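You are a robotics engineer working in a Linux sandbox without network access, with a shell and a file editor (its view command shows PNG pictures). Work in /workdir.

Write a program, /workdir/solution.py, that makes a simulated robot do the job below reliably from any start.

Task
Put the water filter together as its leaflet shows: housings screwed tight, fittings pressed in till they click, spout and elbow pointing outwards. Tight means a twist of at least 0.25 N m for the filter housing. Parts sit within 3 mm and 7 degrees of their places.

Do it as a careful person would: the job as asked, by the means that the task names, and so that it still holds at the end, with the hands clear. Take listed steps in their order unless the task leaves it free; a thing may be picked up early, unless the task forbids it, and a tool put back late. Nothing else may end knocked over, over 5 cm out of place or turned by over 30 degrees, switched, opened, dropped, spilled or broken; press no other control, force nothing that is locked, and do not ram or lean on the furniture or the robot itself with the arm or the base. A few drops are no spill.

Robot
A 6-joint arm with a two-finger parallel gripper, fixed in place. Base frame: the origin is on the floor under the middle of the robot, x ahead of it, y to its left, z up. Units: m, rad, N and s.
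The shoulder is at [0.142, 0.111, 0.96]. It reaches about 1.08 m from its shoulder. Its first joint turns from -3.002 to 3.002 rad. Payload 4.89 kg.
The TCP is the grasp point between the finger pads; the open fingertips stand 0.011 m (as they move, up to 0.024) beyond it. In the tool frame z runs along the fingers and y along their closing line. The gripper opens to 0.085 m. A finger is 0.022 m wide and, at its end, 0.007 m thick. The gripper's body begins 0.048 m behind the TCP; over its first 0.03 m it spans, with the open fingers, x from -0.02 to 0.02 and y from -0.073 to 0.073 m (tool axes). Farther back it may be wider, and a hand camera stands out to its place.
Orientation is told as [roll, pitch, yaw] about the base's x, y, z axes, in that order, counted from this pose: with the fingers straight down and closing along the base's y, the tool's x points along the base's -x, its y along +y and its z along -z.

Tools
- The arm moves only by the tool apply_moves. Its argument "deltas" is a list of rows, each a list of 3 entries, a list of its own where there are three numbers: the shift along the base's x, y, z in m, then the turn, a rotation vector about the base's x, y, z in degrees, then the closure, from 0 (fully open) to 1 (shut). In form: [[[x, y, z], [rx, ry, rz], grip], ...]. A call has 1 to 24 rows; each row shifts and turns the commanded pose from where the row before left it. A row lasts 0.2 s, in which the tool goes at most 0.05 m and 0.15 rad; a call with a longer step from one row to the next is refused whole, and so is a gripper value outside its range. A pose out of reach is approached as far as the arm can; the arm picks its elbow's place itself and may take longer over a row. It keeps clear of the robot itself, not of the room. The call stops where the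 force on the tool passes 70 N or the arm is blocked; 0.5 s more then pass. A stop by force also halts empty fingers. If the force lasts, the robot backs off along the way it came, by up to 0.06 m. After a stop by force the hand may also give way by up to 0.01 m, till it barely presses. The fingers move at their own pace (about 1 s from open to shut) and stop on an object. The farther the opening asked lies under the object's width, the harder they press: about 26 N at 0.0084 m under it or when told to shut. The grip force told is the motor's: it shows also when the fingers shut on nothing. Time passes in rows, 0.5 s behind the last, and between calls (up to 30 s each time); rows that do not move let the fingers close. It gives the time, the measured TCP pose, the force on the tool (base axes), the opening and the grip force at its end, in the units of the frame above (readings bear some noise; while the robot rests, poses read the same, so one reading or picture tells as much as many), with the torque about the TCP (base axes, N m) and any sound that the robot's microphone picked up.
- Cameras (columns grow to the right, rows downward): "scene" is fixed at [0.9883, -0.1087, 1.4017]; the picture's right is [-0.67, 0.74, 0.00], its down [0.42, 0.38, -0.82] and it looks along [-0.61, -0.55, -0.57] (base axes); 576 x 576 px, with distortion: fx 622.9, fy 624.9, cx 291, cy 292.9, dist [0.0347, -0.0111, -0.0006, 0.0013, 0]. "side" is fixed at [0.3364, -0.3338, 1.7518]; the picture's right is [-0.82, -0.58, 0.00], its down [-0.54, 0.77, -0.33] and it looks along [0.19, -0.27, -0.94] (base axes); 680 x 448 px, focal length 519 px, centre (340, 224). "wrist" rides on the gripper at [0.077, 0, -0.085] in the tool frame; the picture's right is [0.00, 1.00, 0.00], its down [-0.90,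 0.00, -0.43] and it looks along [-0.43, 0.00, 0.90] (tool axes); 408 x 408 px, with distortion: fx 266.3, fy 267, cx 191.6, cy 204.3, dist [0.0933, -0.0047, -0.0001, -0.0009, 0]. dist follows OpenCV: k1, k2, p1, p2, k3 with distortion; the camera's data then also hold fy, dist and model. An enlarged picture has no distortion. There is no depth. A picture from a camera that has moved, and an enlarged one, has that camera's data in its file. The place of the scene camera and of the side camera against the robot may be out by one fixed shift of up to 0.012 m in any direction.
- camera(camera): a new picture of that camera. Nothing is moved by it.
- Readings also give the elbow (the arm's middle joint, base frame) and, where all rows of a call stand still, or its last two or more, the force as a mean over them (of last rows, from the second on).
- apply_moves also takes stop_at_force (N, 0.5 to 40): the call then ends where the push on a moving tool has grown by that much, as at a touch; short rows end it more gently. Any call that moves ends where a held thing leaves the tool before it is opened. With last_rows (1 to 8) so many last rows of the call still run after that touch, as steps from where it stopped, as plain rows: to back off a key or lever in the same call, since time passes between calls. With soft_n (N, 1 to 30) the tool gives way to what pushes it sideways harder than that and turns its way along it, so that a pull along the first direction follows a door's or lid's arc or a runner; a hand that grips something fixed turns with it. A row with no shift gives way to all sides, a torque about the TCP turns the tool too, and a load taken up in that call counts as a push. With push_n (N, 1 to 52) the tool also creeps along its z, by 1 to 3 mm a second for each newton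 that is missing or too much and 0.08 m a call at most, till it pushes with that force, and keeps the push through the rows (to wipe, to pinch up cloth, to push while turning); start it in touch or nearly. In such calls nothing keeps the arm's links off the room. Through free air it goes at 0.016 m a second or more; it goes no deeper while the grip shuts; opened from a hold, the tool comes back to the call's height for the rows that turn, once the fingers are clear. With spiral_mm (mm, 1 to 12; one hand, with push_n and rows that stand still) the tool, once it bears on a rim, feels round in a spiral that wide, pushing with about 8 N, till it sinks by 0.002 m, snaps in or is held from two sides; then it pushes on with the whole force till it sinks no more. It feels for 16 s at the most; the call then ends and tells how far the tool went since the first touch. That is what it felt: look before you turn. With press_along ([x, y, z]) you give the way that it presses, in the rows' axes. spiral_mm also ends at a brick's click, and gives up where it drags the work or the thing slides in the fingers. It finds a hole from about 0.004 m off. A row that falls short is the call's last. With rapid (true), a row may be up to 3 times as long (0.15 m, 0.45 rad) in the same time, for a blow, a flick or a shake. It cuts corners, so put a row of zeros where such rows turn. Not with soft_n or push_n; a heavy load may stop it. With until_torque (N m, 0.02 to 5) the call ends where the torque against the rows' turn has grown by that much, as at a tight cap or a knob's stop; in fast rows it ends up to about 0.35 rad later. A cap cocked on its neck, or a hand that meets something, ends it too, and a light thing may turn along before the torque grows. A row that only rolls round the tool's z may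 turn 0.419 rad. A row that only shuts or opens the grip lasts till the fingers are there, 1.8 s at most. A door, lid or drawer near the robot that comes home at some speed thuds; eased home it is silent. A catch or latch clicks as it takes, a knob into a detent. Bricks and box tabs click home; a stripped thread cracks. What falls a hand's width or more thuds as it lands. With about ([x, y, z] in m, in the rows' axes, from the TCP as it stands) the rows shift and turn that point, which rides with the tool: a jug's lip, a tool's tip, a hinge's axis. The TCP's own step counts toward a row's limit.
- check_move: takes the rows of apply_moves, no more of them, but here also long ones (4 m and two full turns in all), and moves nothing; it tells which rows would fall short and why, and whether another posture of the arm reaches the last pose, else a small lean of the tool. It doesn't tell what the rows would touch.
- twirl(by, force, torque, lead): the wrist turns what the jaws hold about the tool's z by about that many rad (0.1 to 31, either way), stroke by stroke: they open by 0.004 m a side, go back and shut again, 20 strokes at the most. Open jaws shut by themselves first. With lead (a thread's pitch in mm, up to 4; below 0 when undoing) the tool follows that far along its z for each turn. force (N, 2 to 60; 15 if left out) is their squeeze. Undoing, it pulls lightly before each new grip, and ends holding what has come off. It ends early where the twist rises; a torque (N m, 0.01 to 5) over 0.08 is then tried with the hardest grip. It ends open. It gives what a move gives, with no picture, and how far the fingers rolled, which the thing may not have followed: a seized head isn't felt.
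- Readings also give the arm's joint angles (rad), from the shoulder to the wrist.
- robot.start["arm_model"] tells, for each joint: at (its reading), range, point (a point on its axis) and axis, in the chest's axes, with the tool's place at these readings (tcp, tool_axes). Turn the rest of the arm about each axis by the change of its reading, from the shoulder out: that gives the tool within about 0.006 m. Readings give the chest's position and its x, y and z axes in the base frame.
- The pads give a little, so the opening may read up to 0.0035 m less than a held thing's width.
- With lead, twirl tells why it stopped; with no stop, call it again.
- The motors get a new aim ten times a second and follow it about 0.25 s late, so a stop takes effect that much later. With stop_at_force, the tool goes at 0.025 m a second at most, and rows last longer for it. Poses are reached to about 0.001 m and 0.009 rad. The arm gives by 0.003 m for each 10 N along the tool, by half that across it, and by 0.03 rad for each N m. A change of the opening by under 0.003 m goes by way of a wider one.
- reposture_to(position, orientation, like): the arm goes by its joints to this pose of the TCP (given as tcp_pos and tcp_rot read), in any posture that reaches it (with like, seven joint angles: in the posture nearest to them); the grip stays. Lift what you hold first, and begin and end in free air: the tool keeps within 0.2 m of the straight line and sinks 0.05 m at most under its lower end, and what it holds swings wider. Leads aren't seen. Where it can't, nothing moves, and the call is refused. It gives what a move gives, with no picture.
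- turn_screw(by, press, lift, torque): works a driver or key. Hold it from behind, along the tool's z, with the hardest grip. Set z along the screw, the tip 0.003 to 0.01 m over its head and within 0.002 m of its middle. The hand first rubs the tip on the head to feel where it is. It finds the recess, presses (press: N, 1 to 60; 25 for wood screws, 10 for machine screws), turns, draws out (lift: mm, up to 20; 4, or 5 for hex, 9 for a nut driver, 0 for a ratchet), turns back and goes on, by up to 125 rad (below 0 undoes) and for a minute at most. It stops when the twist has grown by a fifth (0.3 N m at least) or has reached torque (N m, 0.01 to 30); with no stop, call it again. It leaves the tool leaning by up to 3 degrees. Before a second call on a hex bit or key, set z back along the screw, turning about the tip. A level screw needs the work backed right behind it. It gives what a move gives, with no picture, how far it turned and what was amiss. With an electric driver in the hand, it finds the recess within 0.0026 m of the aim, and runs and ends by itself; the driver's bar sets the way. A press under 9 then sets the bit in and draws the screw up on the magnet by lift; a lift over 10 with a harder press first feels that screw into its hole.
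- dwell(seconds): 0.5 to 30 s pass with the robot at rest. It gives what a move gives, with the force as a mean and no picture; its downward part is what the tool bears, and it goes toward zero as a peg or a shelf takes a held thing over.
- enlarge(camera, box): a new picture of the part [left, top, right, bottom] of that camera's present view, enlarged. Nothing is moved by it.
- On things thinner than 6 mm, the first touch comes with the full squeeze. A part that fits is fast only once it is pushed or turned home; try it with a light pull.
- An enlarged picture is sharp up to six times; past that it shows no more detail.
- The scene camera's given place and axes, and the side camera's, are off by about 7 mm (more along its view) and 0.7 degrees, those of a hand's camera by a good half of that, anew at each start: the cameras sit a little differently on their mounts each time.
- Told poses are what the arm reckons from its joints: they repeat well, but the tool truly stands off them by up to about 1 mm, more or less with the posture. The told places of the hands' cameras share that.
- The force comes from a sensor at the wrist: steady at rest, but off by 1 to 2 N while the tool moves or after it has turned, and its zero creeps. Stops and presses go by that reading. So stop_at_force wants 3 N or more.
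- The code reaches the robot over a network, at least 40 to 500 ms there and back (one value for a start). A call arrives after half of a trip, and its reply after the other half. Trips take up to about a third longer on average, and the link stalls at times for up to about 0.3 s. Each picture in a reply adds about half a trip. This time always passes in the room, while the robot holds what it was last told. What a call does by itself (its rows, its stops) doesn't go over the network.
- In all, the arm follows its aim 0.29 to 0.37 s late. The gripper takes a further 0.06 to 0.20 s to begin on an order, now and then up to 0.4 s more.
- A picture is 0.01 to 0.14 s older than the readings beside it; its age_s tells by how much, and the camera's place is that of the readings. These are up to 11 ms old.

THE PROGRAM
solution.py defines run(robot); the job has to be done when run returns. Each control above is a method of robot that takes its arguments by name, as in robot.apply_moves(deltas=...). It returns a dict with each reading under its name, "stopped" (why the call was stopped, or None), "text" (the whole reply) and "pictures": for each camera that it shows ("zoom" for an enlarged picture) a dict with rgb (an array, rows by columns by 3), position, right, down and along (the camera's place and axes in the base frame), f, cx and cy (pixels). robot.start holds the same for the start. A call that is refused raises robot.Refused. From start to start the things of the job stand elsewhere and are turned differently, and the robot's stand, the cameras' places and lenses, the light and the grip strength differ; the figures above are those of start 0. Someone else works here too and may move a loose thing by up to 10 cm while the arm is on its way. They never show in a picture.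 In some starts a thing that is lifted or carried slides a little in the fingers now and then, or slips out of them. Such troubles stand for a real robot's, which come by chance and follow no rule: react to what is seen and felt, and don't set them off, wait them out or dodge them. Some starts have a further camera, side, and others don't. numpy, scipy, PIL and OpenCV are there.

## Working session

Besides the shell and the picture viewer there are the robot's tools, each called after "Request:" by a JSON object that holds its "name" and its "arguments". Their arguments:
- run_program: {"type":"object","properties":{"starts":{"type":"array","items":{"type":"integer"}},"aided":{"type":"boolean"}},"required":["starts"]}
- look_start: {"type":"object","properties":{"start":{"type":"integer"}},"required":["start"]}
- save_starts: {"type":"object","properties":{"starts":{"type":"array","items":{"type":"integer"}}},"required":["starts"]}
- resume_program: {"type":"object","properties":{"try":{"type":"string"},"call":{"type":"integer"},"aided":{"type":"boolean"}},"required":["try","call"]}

Start 0 reads:
time: 0.0
tcp_pos: [0.5881, -0.2208, 1.0584]
tcp_rot: [0.0, 0.0, 0.0]
ft_force: [0.0, 0.0, 0.0]
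ft_torque: [0.0, 0.0, 0.0]
opening: 0.0853
finger_force: 0.2
joint angles: [-0.632, 0.171, 0.0, 1.6, 1.772, 1.571, -0.632]
elbow: [0.1231, -0.037, 1.3791]
chest position: [-0.0, -0.0, 0.9602]
chest axes: [[1.0, 0.0, 0.0], [0.0, 1.0, 0.0], [0.0, 0.0, 1.0]]
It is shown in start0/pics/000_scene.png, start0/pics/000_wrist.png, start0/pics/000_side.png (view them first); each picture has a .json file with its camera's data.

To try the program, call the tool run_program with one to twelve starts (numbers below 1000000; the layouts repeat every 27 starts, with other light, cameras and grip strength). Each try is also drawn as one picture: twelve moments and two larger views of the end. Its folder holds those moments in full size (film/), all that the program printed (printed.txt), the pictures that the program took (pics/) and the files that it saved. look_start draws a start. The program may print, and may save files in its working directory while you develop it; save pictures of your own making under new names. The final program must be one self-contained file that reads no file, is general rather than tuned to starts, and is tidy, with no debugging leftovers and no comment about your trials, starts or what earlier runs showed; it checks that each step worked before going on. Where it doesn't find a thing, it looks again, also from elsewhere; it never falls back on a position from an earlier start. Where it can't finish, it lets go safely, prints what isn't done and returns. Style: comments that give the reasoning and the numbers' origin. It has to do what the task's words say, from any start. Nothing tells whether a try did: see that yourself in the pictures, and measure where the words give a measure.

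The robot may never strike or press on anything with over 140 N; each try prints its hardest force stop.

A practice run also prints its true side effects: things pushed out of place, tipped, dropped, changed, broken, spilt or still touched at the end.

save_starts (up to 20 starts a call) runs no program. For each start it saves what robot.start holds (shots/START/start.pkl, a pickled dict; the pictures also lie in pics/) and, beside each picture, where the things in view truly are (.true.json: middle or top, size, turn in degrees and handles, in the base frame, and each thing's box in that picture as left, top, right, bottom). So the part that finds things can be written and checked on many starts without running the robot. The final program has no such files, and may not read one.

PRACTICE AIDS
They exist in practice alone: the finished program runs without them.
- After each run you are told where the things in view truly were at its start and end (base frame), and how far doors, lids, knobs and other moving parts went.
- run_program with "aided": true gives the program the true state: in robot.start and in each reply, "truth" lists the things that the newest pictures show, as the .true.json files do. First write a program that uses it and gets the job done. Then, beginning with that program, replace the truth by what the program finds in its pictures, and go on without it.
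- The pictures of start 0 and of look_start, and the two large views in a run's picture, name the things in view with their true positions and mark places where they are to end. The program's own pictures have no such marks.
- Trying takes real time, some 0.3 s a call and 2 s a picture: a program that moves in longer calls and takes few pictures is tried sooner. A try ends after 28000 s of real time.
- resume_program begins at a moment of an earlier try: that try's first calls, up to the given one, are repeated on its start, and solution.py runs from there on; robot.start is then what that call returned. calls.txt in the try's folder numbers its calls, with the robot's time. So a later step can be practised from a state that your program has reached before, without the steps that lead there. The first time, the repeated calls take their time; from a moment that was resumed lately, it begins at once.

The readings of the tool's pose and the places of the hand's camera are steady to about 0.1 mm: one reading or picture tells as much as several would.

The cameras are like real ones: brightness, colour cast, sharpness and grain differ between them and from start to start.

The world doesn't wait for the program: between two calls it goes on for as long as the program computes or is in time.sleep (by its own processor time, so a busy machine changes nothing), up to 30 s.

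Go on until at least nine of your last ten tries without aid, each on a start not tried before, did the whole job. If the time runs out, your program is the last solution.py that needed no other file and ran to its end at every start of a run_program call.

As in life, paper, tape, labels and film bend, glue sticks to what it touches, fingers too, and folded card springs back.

```bash
cd /workdir; ls -laR . | head -50; cat start0/pics/*.json; nproc; free -g; python3 -V; python3 -c "import cv2, scipy, numpy; print(cv2.__version__, scipy.__version__, numpy.__version__)"; pip list 2>/dev/null
```

```text
.:
total 16
drwxr-xr-x  4 agent agent 4096 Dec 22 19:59 .
drwxr-xr-x 22 root  root  4096 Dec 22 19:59 ..
drwxr-xr-x  2 agent agent 4096 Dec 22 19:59 pics
drwxr-xr-x  3 agent agent 4096 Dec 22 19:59 start0

./pics:
total 8
drwxr-xr-x 2 agent agent 4096 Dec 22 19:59 .
drwxr-xr-x 4 agent agent 4096 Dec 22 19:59 ..

./start0:
total 12
drwxr-xr-x 3 agent agent 4096 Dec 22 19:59 .
drwxr-xr-x 4 agent agent 4096 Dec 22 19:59 ..
drwxr-xr-x 2 agent agent 4096 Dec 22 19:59 pics

./start0/pics:
total 1268
drwxr-xr-x 2 agent agent   4096 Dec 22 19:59 .
drwxr-xr-x 3 agent agent   4096 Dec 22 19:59 ..
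-rw-r--r-- 1 agent agent    278 Jan  1  1970 000_scene.json
-rw-r--r-- 1 agent agent 544631 Jan  1  1970 000_scene.png
-rw-r--r-- 1 agent agent    199 Jan  1  1970 000_side.json
-rw-r--r-- 1 agent agent 528985 Jan  1  1970 000_side.png
-rw-r--r-- 1 agent agent    274 Jan  1  1970 000_wrist.json
-rw-r--r-- 1 agent agent 198967 Jan  1  1970 000_wrist.png
{"position": [0.9883, -0.1087, 1.4017], "right": [-0.6747, 0.7381, 0.0], "down": [0.4211, 0.3849, -0.8213], "along": [-0.6062, -0.5541, -0.5705], "f": 622.9, "cx": 291.0, "cy": 292.9, "fy": 624.9, "dist": [0.0347, -0.0111, -0.0006, 0.0013, 0], "model": "radial", "age_s": 0.041}{"position": [0.3364, -0.3338, 1.7518], "right": [-0.8179, -0.5753, 0.0], "down": [-0.5435, 0.7727, -0.328], "along": [0.1887, -0.2683, -0.9447], "f": 519.1, "cx": 340.0, "cy": 224.0, "age_s": 0.045}{"position": [0.5108, -0.2211, 1.1428], "right": [-0.0002, 1.0, 0.0001], "down": [0.9033, 0.0001, 0.429], "along": [0.429, 0.0001, -0.9033], "f": 266.3, "cx": 191.6, "cy": 204.3, "fy": 267.0, "dist": [0.0933, -0.0047, -0.0001, -0.0009, 0], "model": "radial", "age_s": 0.026}2
               total        used        free      shared  buff/cache   available
Mem:               3           0           3           0           0           3
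Swap:              0           0           0
Python 3.13.15
4.12.0 1.16.1 2.3.5
```

View /workdir/start0/pics/000_scene.png

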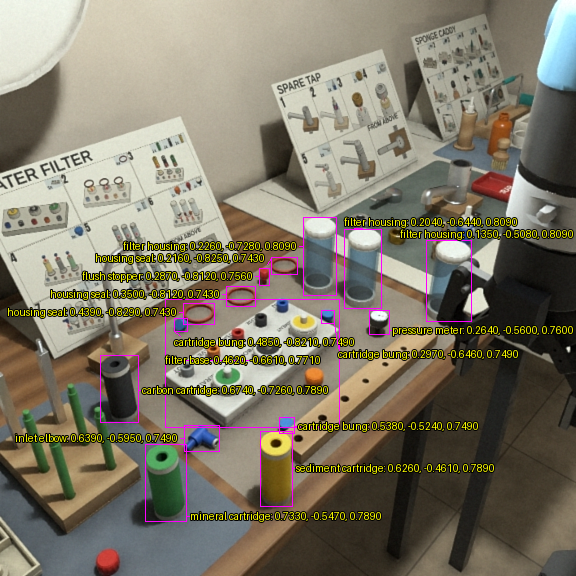

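View /workdir/start0/pics/000_wrist.png

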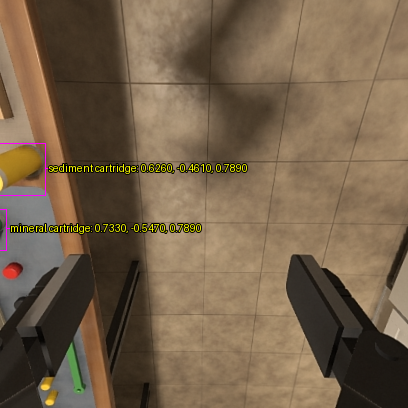

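View /workdir/start0/pics/000_side.png

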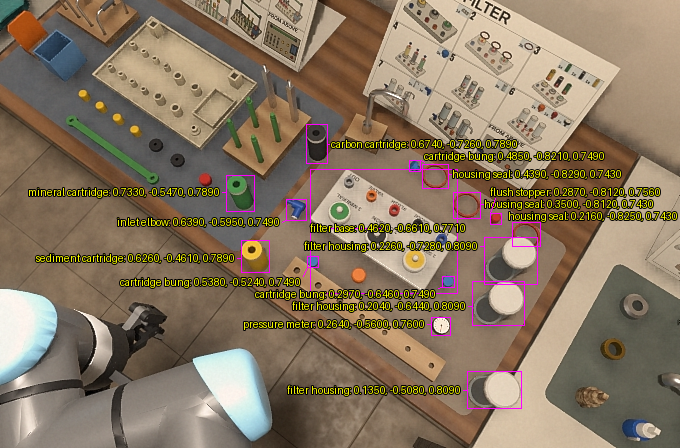

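Request:
{"name": "save_starts", "arguments": {"starts": [0,1,2,3,4,5,6,7,8,9,10,11,12,13]}}

```text
shots/0: start.pkl, pics/000_scene.true.json, pics/000_wrist.true.json, pics/000_side.true.json
shots/1: start.pkl, pics/000_scene.true.json, pics/000_wrist.true.json, pics/000_side.true.json
shots/2: start.pkl, pics/000_scene.true.json, pics/000_wrist.true.json, pics/000_side.true.json
shots/3: start.pkl, pics/000_scene.true.json, pics/000_wrist.true.json, pics/000_side.true.json
shots/4: start.pkl, pics/000_scene.true.json, pics/000_wrist.true.json, pics/000_side.true.json
shots/5: start.pkl, pics/000_scene.true.json, pics/000_wrist.true.json, pics/000_side.true.json
shots/6: start.pkl, pics/000_scene.true.json, pics/000_wrist.true.json, pics/000_side.true.json
shots/7: start.pkl, pics/000_scene.true.json, pics/000_wrist.true.json, pics/000_side.true.json
shots/8: start.pkl, pics/000_scene.true.json, pics/000_wrist.true.json, pics/000_side.true.json
shots/9: start.pkl, pics/000_scene.true.json, pics/000_wrist.true.json, pics/000_side.true.json
shots/10: start.pkl, pics/000_scene.true.json, pics/000_wrist.true.json, pics/000_side.true.json
shots/11: start.pkl, pics/000_scene.true.json, pics/000_wrist.true.json, pics/000_side.true.json
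shots/12: start.pkl, pics/000_scene.true.json, pics/000_wrist.true.json, pics/000_side.true.json
shots/13: start.pkl, pics/000_scene.true.json, pics/000_wrist.true.json, pics/000_side.true.json
```

```bash
cd /workdir; ls -R shots | head -30; cat shots/0/pics/*side*.true.json; python3 - <<'E'
import pickle
s=pickle.load(open('shots/0/start.pkl','rb'))
for k,v in s.items():
    if k=='pictures':
        for c,p in v.items(): print(c,{a:(b if a!='rgb' else b.shape) for a,b in p.items()})
    else: print(k,repr(v))
E
```

```text
shots:
0
1
10
11
12
13
2
3
4
5
6
7
8
9

shots/0:
pics
start.pkl

shots/0/pics:
000_scene.json
000_scene.png
000_scene.true.json
000_side.json
000_side.png
000_side.true.json
000_wrist.json
000_wrist.png
000_wrist.true.json
{"time_s": 0.0, "things": [{"name": "filter base", "centre": [0.462, -0.661, 0.771], "size": [0.27, 0.136, 0.062], "yaw": 1.0, "tilt": 0, "foot_top_z": [0.74, 0.802], "box": [310, 169, 457, 293]}, {"name": "housing seal", "centre": [0.439, -0.829, 0.743], "size": [0.054, 0.054, 0.007], "yaw": -57.0, "tilt": 0, "foot_top_z": [0.74, 0.747], "box": [422, 164, 448, 188]}, {"name": "sediment cartridge", "centre": [0.626, -0.461, 0.789], "size": [0.036, 0.038, 0.098], "yaw": -9.0, "tilt": 0, "foot_top_z": [0.74, 0.838], "box": [241, 240, 269, 272]}, {"name": "cartridge bung", "centre": [0.538, -0.524, 0.749], "size": [0.022, 0.022, 0.019], "yaw": 61.0, "tilt": 0, "foot_top_z": [0.74, 0.759], "box": [307, 256, 318, 267]}, {"name": "housing seal", "centre": [0.35, -0.812, 0.743], "size": [0.054, 0.054, 0.007], "yaw": -27.0, "tilt": 0, "foot_top_z": [0.74, 0.747], "box": [453, 192, 480, 218]}, {"name": "carbon cartridge", "centre": [0.674, -0.726, 0.789], "size": [0.036, 0.038, 0.098], "yaw": 112.0, "tilt": 0, "foot_top_z": [0.74, 0.838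], "box": [306, 124, 327, 163]}, {"name": "cartridge bung", "centre": [0.485, -0.821, 0.749], "size": [0.022, 0.022, 0.019], "yaw": 136.0, "tilt": 62, "foot_top_z": [0.731, 0.767], "box": [409, 160, 420, 171]}, {"name": "housing seal", "centre": [0.216, -0.825, 0.743], "size": [0.054, 0.054, 0.007], "yaw": -139.0, "tilt": 0, "foot_top_z": [0.74, 0.747], "box": [512, 222, 540, 246]}, {"name": "mineral cartridge", "centre": [0.733, -0.547, 0.789], "size": [0.036, 0.038, 0.098], "yaw": -125.0, "tilt": 0, "foot_top_z": [0.74, 0.838], "box": [226, 175, 254, 211]}, {"name": "cartridge bung", "centre": [0.297, -0.646, 0.749], "size": [0.022, 0.022, 0.019], "yaw": -169.0, "tilt": 0, "foot_top_z": [0.74, 0.759], "box": [442, 276, 454, 287]}, {"name": "filter housing", "centre": [0.135, -0.508, 0.809], "size": [0.056, 0.056, 0.138], "yaw": -10.0, "tilt": 0, "foot_top_z": [0.74, 0.878], "box": [467, 371, 521, 408]}, {"name": "filter housing", "centre": [0.204, -0.644, 0.809], "size": [0.056, 0.056, 0.138], "yaw": 75.0, "tilt": 0, "foot_top_z": [0.74, 0.878], "box": [472, 281, 524, 325]}, {"name": "filter housing", "centre": [0.226, -0.728, 0.809], "size": [0.056, 0.056, 0.138], "yaw": -9.0, "tilt": 0, "foot_top_z": [0.74, 0.878], "box": [484, 237, 537, 284]}, {"name": "inlet elbow", "centre": [0.639, -0.595, 0.749], "size": [0.036, 0.019, 0.041], "yaw": -80.0, "tilt": 90, "foot_top_z": [0.738, 0.76], "box": [286, 199, 306, 220]}, {"name": "pressure meter", "centre": [0.264, -0.56, 0.76], "size": [0.033, 0.033, 0.039], "yaw": -112.0, "tilt": 0, "foot_top_z": [0.74, 0.779], "box": [431, 317, 450, 335]}, {"name": "flush stopper", "centre": [0.287, -0.812, 0.756], "size": [0.018, 0.018, 0.032], "yaw": 102.0, "tilt": 0, "foot_top_z": [0.74, 0.772], "box": [490, 213, 501, 224]}]}stopped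 None
text 'time: 0.0\ntcp_pos: [0.5881, -0.2208, 1.0584]\ntcp_rot: [0.0, 0.0, 0.0]\nft_force: [0.0, 0.0, 0.0]\nft_torque: [0.0, 0.0, 0.0]\nopening: 0.0853\nfinger_force: 0.2\njoint angles: [-0.632, 0.171, 0.0, 1.6, 1.772, 1.571, -0.632]\nelbow: [0.1231, -0.037, 1.3791]\nchest position: [-0.0, -0.0, 0.9602]\nchest axes: [[1.0, 0.0, 0.0], [0.0, 1.0, 0.0], [0.0, 0.0, 1.0]]'
time 0.0
tcp_pos [0.5881, -0.2208, 1.0584]
tcp_rot [0.0, 0.0, 0.0]
ft_force [0.0, 0.0, 0.0]
ft_torque [0.0, 0.0, 0.0]
opening 0.0853
finger_force 0.2
joint angles [-0.632, 0.171, 0.0, 1.6, 1.772, 1.571, -0.632]
elbow [0.1231, -0.037, 1.3791]
chest position [-0.0, -0.0, 0.9602]
chest axes [[1.0, 0.0, 0.0], [0.0, 1.0, 0.0], [0.0, 0.0, 1.0]]
scene {'position': array([ 0.9883, -0.1087,  1.4017]), 'right': array([-0.6747,  0.7381,  0.    ]), 'down': array([ 0.4211,  0.3849, -0.8213]), 'along': array([-0.6062, -0.5541, -0.5705]), 'f': 622.9, 'cx': 291.0, 'cy': 292.9, 'fy': 624.9, 'dist': array([ 0.0347, -0.0111, -0.0006,  0.0013,  0.    ]), 'model': 'radial', 'age_s': 0.041, 'rgb': (576, 576, 3)}
wrist {'position': array([ 0.5108, -0.2211,  1.1428]), 'right': array([-2.e-04,  1.e+00,  1.e-04]), 'down': array([9.033e-01, 1.000e-04, 4.290e-01]), 'along': array([ 4.290e-01,  1.000e-04, -9.033e-01]), 'f': 266.3, 'cx': 191.6, 'cy': 204.3, 'fy': 267.0, 'dist': array([ 0.0933, -0.0047, -0.0001, -0.0009,  0.    ]), 'model': 'radial', 'age_s': 0.026, 'rgb': (408, 408, 3)}
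side {'position': array([ 0.3364, -0.3338,  1.7518]), 'right': array([-0.8179, -0.5753,  0.    ]), 'down': array([-0.5435,  0.7727, -0.328 ]), 'along': array([ 0.1887, -0.2683, -0.9447]), 'f': 519.1, 'cx': 340.0, 'cy': 224.0, 'age_s': 0.045, 'rgb': (448, 680, 3)}
arm_model {'at': [-0.63233, 0.17157, 0.0, 1.60029, 1.77151, 1.57115, -0.63251], 'range': [[-2.96706, 2.96706], [-1.65806, 1.95477], [0.0, 0.0], [0.03491, 2.86234], [-1.15192, 4.76475], [-2.96706, 2.96706], [-3.05433, 3.05433]], 'point': [[0.06, 0.0, 0.0], [0.1416, 0.1113, 0.0], [0.1416, 0.1113, 0.0], [0.1227, -0.0372, 0.4188], [0.4325, -0.2642, 0.3405], [0.5076, -0.1618, 0.3405], [0.5882, -0.2209, 0.2405]], 'axis': [[0.0, 0.0, 1.0], [0.591, 0.8067, 0.0], [0.0, 0.0, 0.0], [0.591, 0.8067, 0.0], [-0.591, -0.8067, 0.0], [-0.8067, 0.591, 0.0003], [-0.0005, -0.0002, -1.0]], 'slides': [False, False, False, False, False, False, False], 'tcp': [0.5881, -0.2209, 0.0984], 'tool_axes': [[-1.0, -0.0002, 0.0005], [-0.0002, 1.0, -0.0002], [-0.0005, -0.0002, -1.0]]}
```

```bash
cd /workdir; cat > solution.py <<'E'
def run(robot):
    print(robot.start.get('truth'))
    for cam, boxes in (('side', [[360,0,620,165],[365,10,475,100],[450,20,560,110],[510,50,620,140],[360,40,470,130],[440,70,550,160],[300,160,470,300],[340,80,420,160]]), ('scene', [[0,115,230,365],[0,170,96,266],[50,150,146,246],[110,125,206,221],[0,230,110,340],[80,200,176,296],[140,170,236,266],[50,260,170,370],[160,290,340,430]])):
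        for b in boxes:
            r = robot.enlarge(camera=cam, box=b)
    print(r['text'])
    print({k:(v if k!='rgb' else v.shape) for k,v in r['pictures']['zoom'].items()})
E
```

```text
(no output)
```

Request:
{"name": "run_program", "arguments": {"starts": [0], "aided": true}}

```text
start 0: the program ran to its end; ended at 8 s after 17 calls; force stops 0; side effects: none; picture: runs/002_start0/film.png
truly, at the start (base frame, m): filter base middle [0.462, -0.661, 0.771], turned 1.0 degrees; housing seal middle [0.439, -0.829, 0.743], turned -57.0 degrees; sediment cartridge middle [0.626, -0.461, 0.789], turned -9.0 degrees; cartridge bung middle [0.538, -0.524, 0.749], turned 61.0 degrees; housing seal middle [0.35, -0.812, 0.743], turned -27.0 degrees; carbon cartridge middle [0.674, -0.726, 0.789], turned 112.0 degrees; cartridge bung middle [0.485, -0.821, 0.749], turned 136.0 degrees; housing seal middle [0.216, -0.825, 0.743], turned -139.0 degrees; mineral cartridge middle [0.733, -0.547, 0.789], turned -125.0 degrees; cartridge bung middle [0.297, -0.646, 0.749], turned -169.0 degrees; filter housing middle [0.135, -0.508, 0.809], turned -10.0 degrees; filter housing middle [0.204, -0.644, 0.809], turned 75.0 degrees; filter housing middle [0.226, -0.728, 0.809], turned -9.0 degrees; inlet elbow middle [0.639, -0.595, 0.749], turned -80.0 degrees; pressure meter middle [0.264, -0.56, 0.76], turned -112.0 degrees; flush stopper middle [0.287, -0.812, 0.756], turned 102.0 degrees
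truly, at the end (base frame, m): filter base middle [0.462, -0.661, 0.771], turned 1.0 degrees; housing seal middle [0.439, -0.829, 0.743], turned -57.0 degrees; sediment cartridge middle [0.626, -0.461, 0.789], turned -9.0 degrees; cartridge bung middle [0.538, -0.524, 0.749], turned 61.0 degrees; housing seal middle [0.35, -0.812, 0.743], turned -27.0 degrees; carbon cartridge middle [0.674, -0.726, 0.789], turned 112.0 degrees; cartridge bung middle [0.485, -0.821, 0.749], turned 136.0 degrees; housing seal middle [0.216, -0.825, 0.743], turned -139.0 degrees; mineral cartridge middle [0.733, -0.547, 0.789], turned -125.0 degrees; cartridge bung middle [0.297, -0.646, 0.749], turned -169.0 degrees; filter housing middle [0.135, -0.508, 0.809], turned -10.0 degrees; filter housing middle [0.204, -0.644, 0.809], turned 75.0 degrees; filter housing middle [0.226, -0.728, 0.809], turned -9.0 degrees; inlet elbow middle [0.639, -0.595, 0.749], turned -80.0 degrees; pressure meter middle [0.264, -0.56, 0.76], turned -112.0 degrees; flush stopper middle [0.287, -0.812, 0.756], turned 102.0 degrees
'housing seal', 'centre': [0.439, -0.829, 0.743], 'size': [0.054, 0.054, 0.007], 'yaw': -57.0, 'tilt': 0, 'foot_top_z': [0.74, 0.747]}, {'name': 'sediment cartridge', 'centre': [0.626, -0.461, 0.789], 'size': [0.036, 0.038, 0.098], 'yaw': -9.0, 'tilt': 0, 'foot_top_z': [0.74, 0.838]}, {'name': 'cartridge bung', 'centre': [0.538, -0.524, 0.749], 'size': [0.022, 0.022, 0.019], 'yaw': 61.0, 'tilt': 0, 'foot_top_z': [0.74, 0.759]}, {'name': 'housing seal', 'centre': [0.35, -0.812, 0.743], 'size': [0.054, 0.054, 0.007], 'yaw': -27.0, 'tilt': 0, 'foot_top_z': [0.74, 0.747]}, {'name': 'carbon cartridge', 'centre': [0.674, -0.726, 0.789], 'size': [0.036, 0.038, 0.098], 'yaw': 112.0, 'tilt':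 0, 'foot_top_z': [0.74, 0.838]}, {'name': 'cartridge bung', 'centre': [0.485, -0.821, 0.749], 'size': [0.022, 0.022, 0.019], 'yaw': 136.0, 'tilt': 62, 'foot_top_z': [0.731, 0.767]}, {'name': 'housing seal', 'centre': [0.216, -0.825, 0.743], 'size': [0.054, 0.054, 0.007], 'yaw': -139.0, 'tilt': 0, 'foot_top_z': [0.74, 0.747]}, {'name': 'mineral cartridge', 'centre': [0.733, -0.547, 0.789], 'size': [0.036, 0.038, 0.098], 'yaw': -125.0, 'tilt': 0, 'foot_top_z': [0.74, 0.838]}, {'name': 'cartridge bung', 'centre': [0.297, -0.646, 0.749], 'size': [0.022, 0.022, 0.019], 'yaw': -169.0, 'tilt': 0, 'foot_top_z': [0.74, 0.759]}, {'name': 'filter housing', 'centre': [0.135, -0.508, 0.809], 'size': [0.056, 0.056, 0.138], 'yaw': -10.0, 'tilt': 0, 'foot_top_z': [0.74, 0.878]}, {'name': 'filter housing', 'centre': [0.204, -0.644, 0.809], 'size': [0.056, 0.056, 0.138], 'yaw': 75.0, 'tilt': 0, 'foot_top_z': [0.74, 0.878]}, {'name': 'filter housing', 'centre': [0.226, -0.728, 0.809], 'size': [0.056, 0.056, 0.138], 'yaw': -9.0, 'tilt': 0, 'foot_top_z': [0.74, 0.878]}, {'name': 'inlet elbow', 'centre': [0.639, -0.595, 0.749], 'size': [0.036, 0.019, 0.041], 'yaw': -80.0, 'tilt': 90, 'foot_top_z': [0.738, 0.76]}, {'name': 'pressure meter', 'centre': [0.264, -0.56, 0.76], 'size': [0.033, 0.033, 0.039], 'yaw': -112.0, 'tilt': 0, 'foot_top_z': [0.74, 0.779]}, {'name': 'flush stopper', 'centre': [0.287, -0.812, 0.756], 'size': [0.018, 0.018, 0.032], 'yaw': 102.0, 'tilt': 0, 'foot_top_z': [0.74, 0.772]}]
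3.20 times; it has an f, cx and cy of its own
{'position': array([ 0.9883, -0.1087,  1.4017]), 'right': array([-0.6747,  0.7381,  0.    ]), 'down': array([ 0.4211,  0.3849, -0.8213]), 'along': array([-0.6062, -0.5541, -0.5705]), 'f': 1994.4, 'cx': 419.1, 'cy': 74.0, 'age_s': 0.029, 'rgb': (576, 576, 3)}
```

```bash
cd /workdir; ls -R runs/002_start0; cat runs/002_start0/calls.txt
```

```text
runs/002_start0:
calls.txt
film
film.png
pics
printed.txt
solution.py

runs/002_start0/film:
00_0s.png
01_0s.png
02_0s.png
03_5s.png
04_5s.png
05_5s.png
06_5s.png
07_5s.png
08_5s.png
09_8s.png
10_8s.png
11_8s.png

runs/002_start0/pics:
000_scene.json
000_scene.png
000_side.json
000_side.png
000_wrist.json
000_wrist.png
001_zoom.json
001_zoom.png
002_zoom.json
002_zoom.png
003_zoom.json
003_zoom.png
004_zoom.json
004_zoom.png
005_zoom.json
005_zoom.png
006_zoom.json
006_zoom.png
007_zoom.json
007_zoom.png
008_zoom.json
008_zoom.png
009_zoom.json
009_zoom.png
010_zoom.json
010_zoom.png
011_zoom.json
011_zoom.png
012_zoom.json
012_zoom.png
014_zoom.json
014_zoom.png
015_zoom.json
015_zoom.png
016_zoom.json
016_zoom.png
017_zoom.json
017_zoom.png
018_zoom.json
018_zoom.png
1 0.2 s enlarge
2 0.7 s enlarge
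3 1.1 s enlarge
4 1.6 s enlarge
5 2.1 s enlarge
6 2.5 s enlarge
7 3.0 s enlarge
8 3.5 s enlarge
9 4.0 s enlarge
10 4.5 s enlarge
11 5.0 s enlarge
12 5.5 s enlarge
13 6.0 s enlarge
14 6.5 s enlarge
15 7.0 s enlarge
16 7.4 s enlarge
17 7.9 s enlarge
```

View /workdir/runs/002_start0/pics/001_zoom.png

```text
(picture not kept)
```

View /workdir/runs/002_start0/pics/009_zoom.png

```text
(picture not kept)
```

View /workdir/runs/002_start0/pics/007_zoom.png

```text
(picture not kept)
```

```bash
cd /workdir; python3 - <<'E'
from PIL import Image
d='runs/002_start0/pics/'
ims=[Image.open(d+'%03d_zoom.png'%i) for i in (10,11,12,14,15,16)]
W=Image.new('RGB',(576*3,576*2))
for i,im in enumerate(ims): W.paste(im,(576*(i%3),576*(i//3)))
W.save('m.png')
E
```

```text
(no output)
```

View /workdir/m.png

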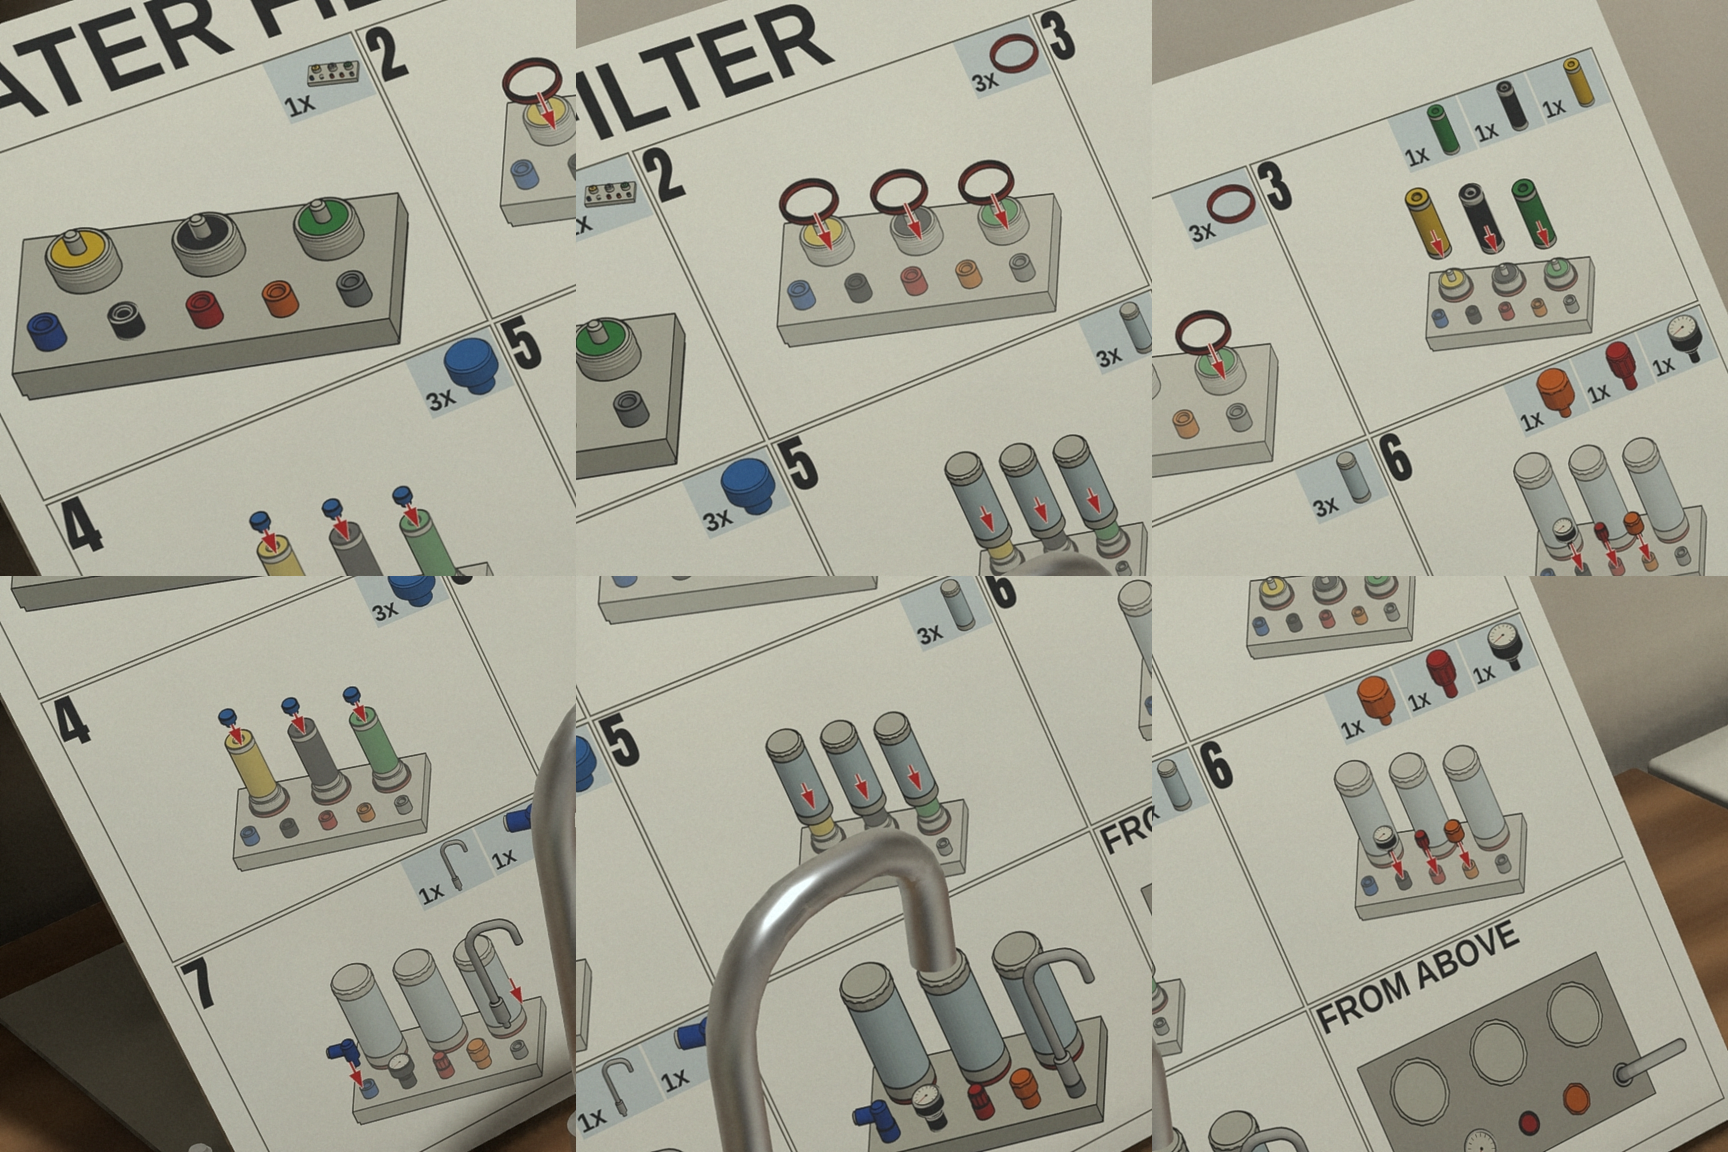

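```bash
cd /workdir; python3 - <<'E'
from PIL import Image
import json,glob
W=Image.new('RGB',(576*3,576*2))
for i in range(6): W.paste(Image.open(f'shots/{i+1}/pics/000_scene.png'),(576*(i%3),576*(i//3)))
W.save('m.png')
W=Image.new('RGB',(680*2,448*3))
for i in range(6): W.paste(Image.open(f'shots/{i+1}/pics/000_side.png'),(680*(i%2),448*(i//2)))
W.save('m2.png')
E
```

```text
(no output)
```

View /workdir/m.png

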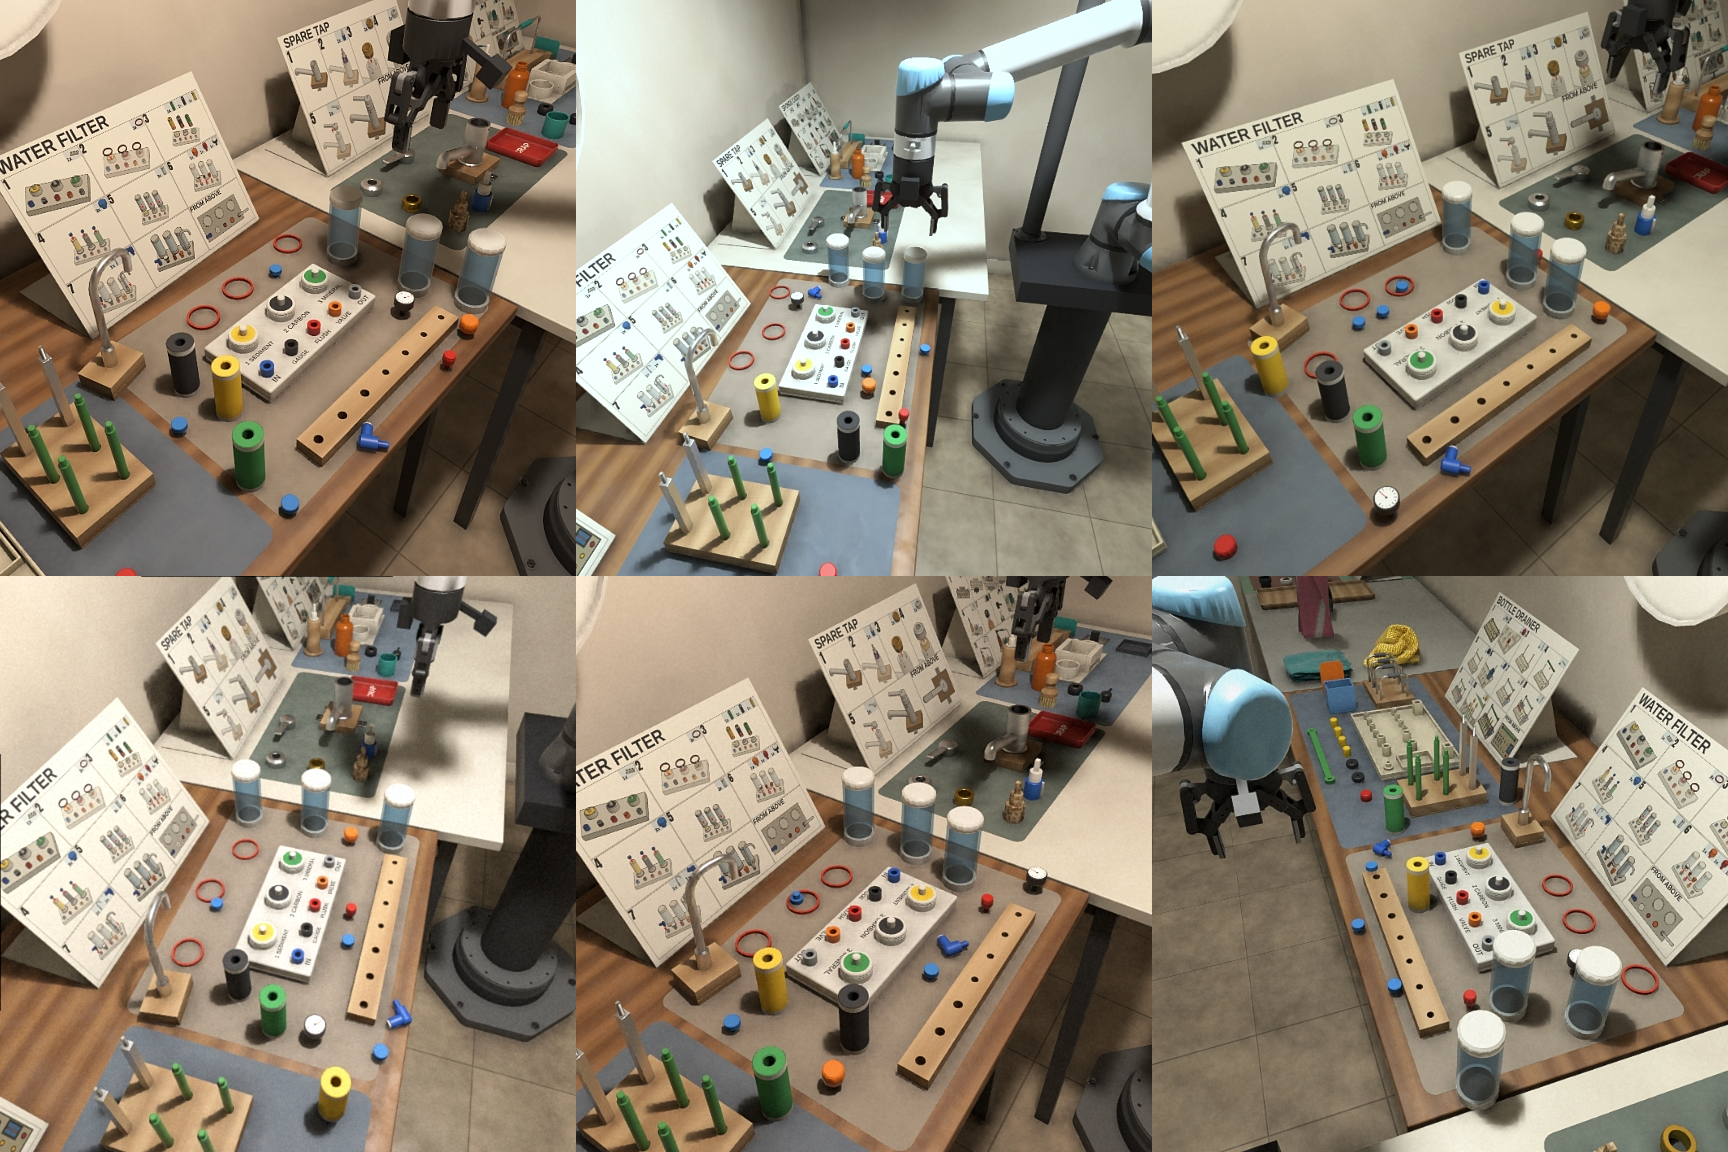

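View /workdir/m2.png

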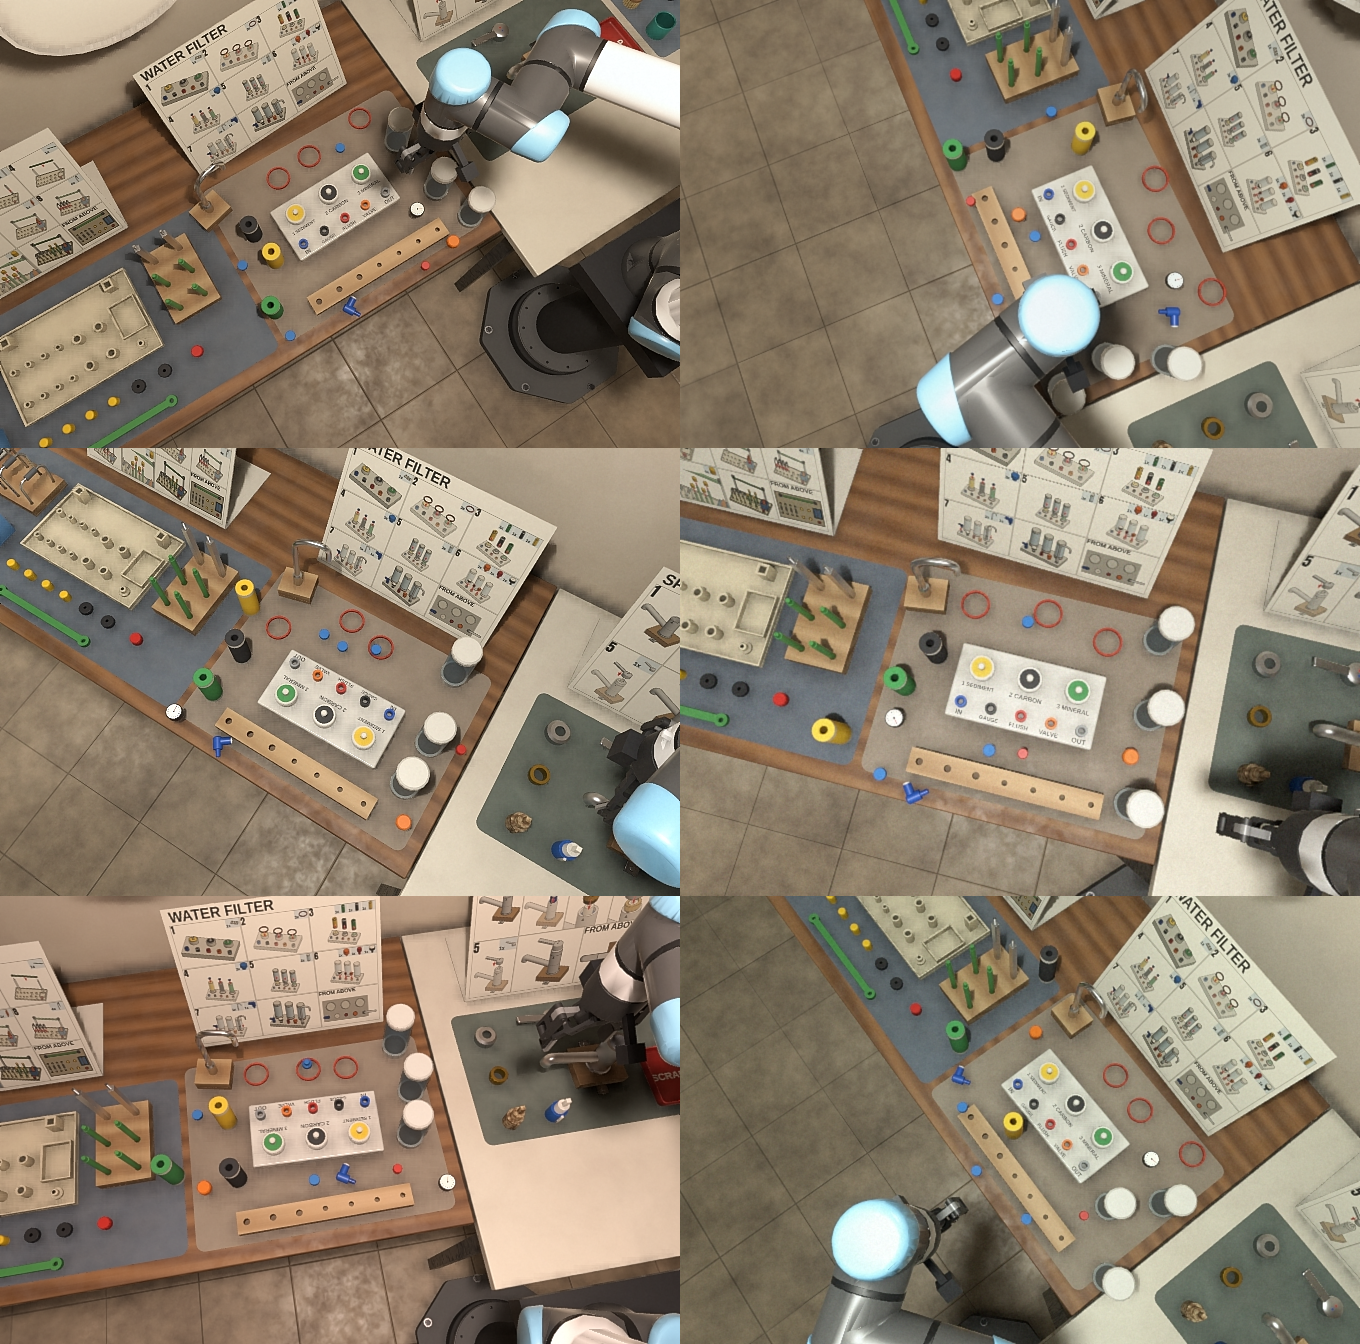

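Request:
{"name": "save_starts", "arguments": {"starts": [14,15,16]}}

```text
shots/14: start.pkl, pics/000_scene.true.json, pics/000_wrist.true.json, pics/000_side.true.json
shots/15: start.pkl, pics/000_scene.true.json, pics/000_wrist.true.json, pics/000_side.true.json
shots/16: start.pkl, pics/000_scene.true.json, pics/000_wrist.true.json, pics/000_side.true.json
```

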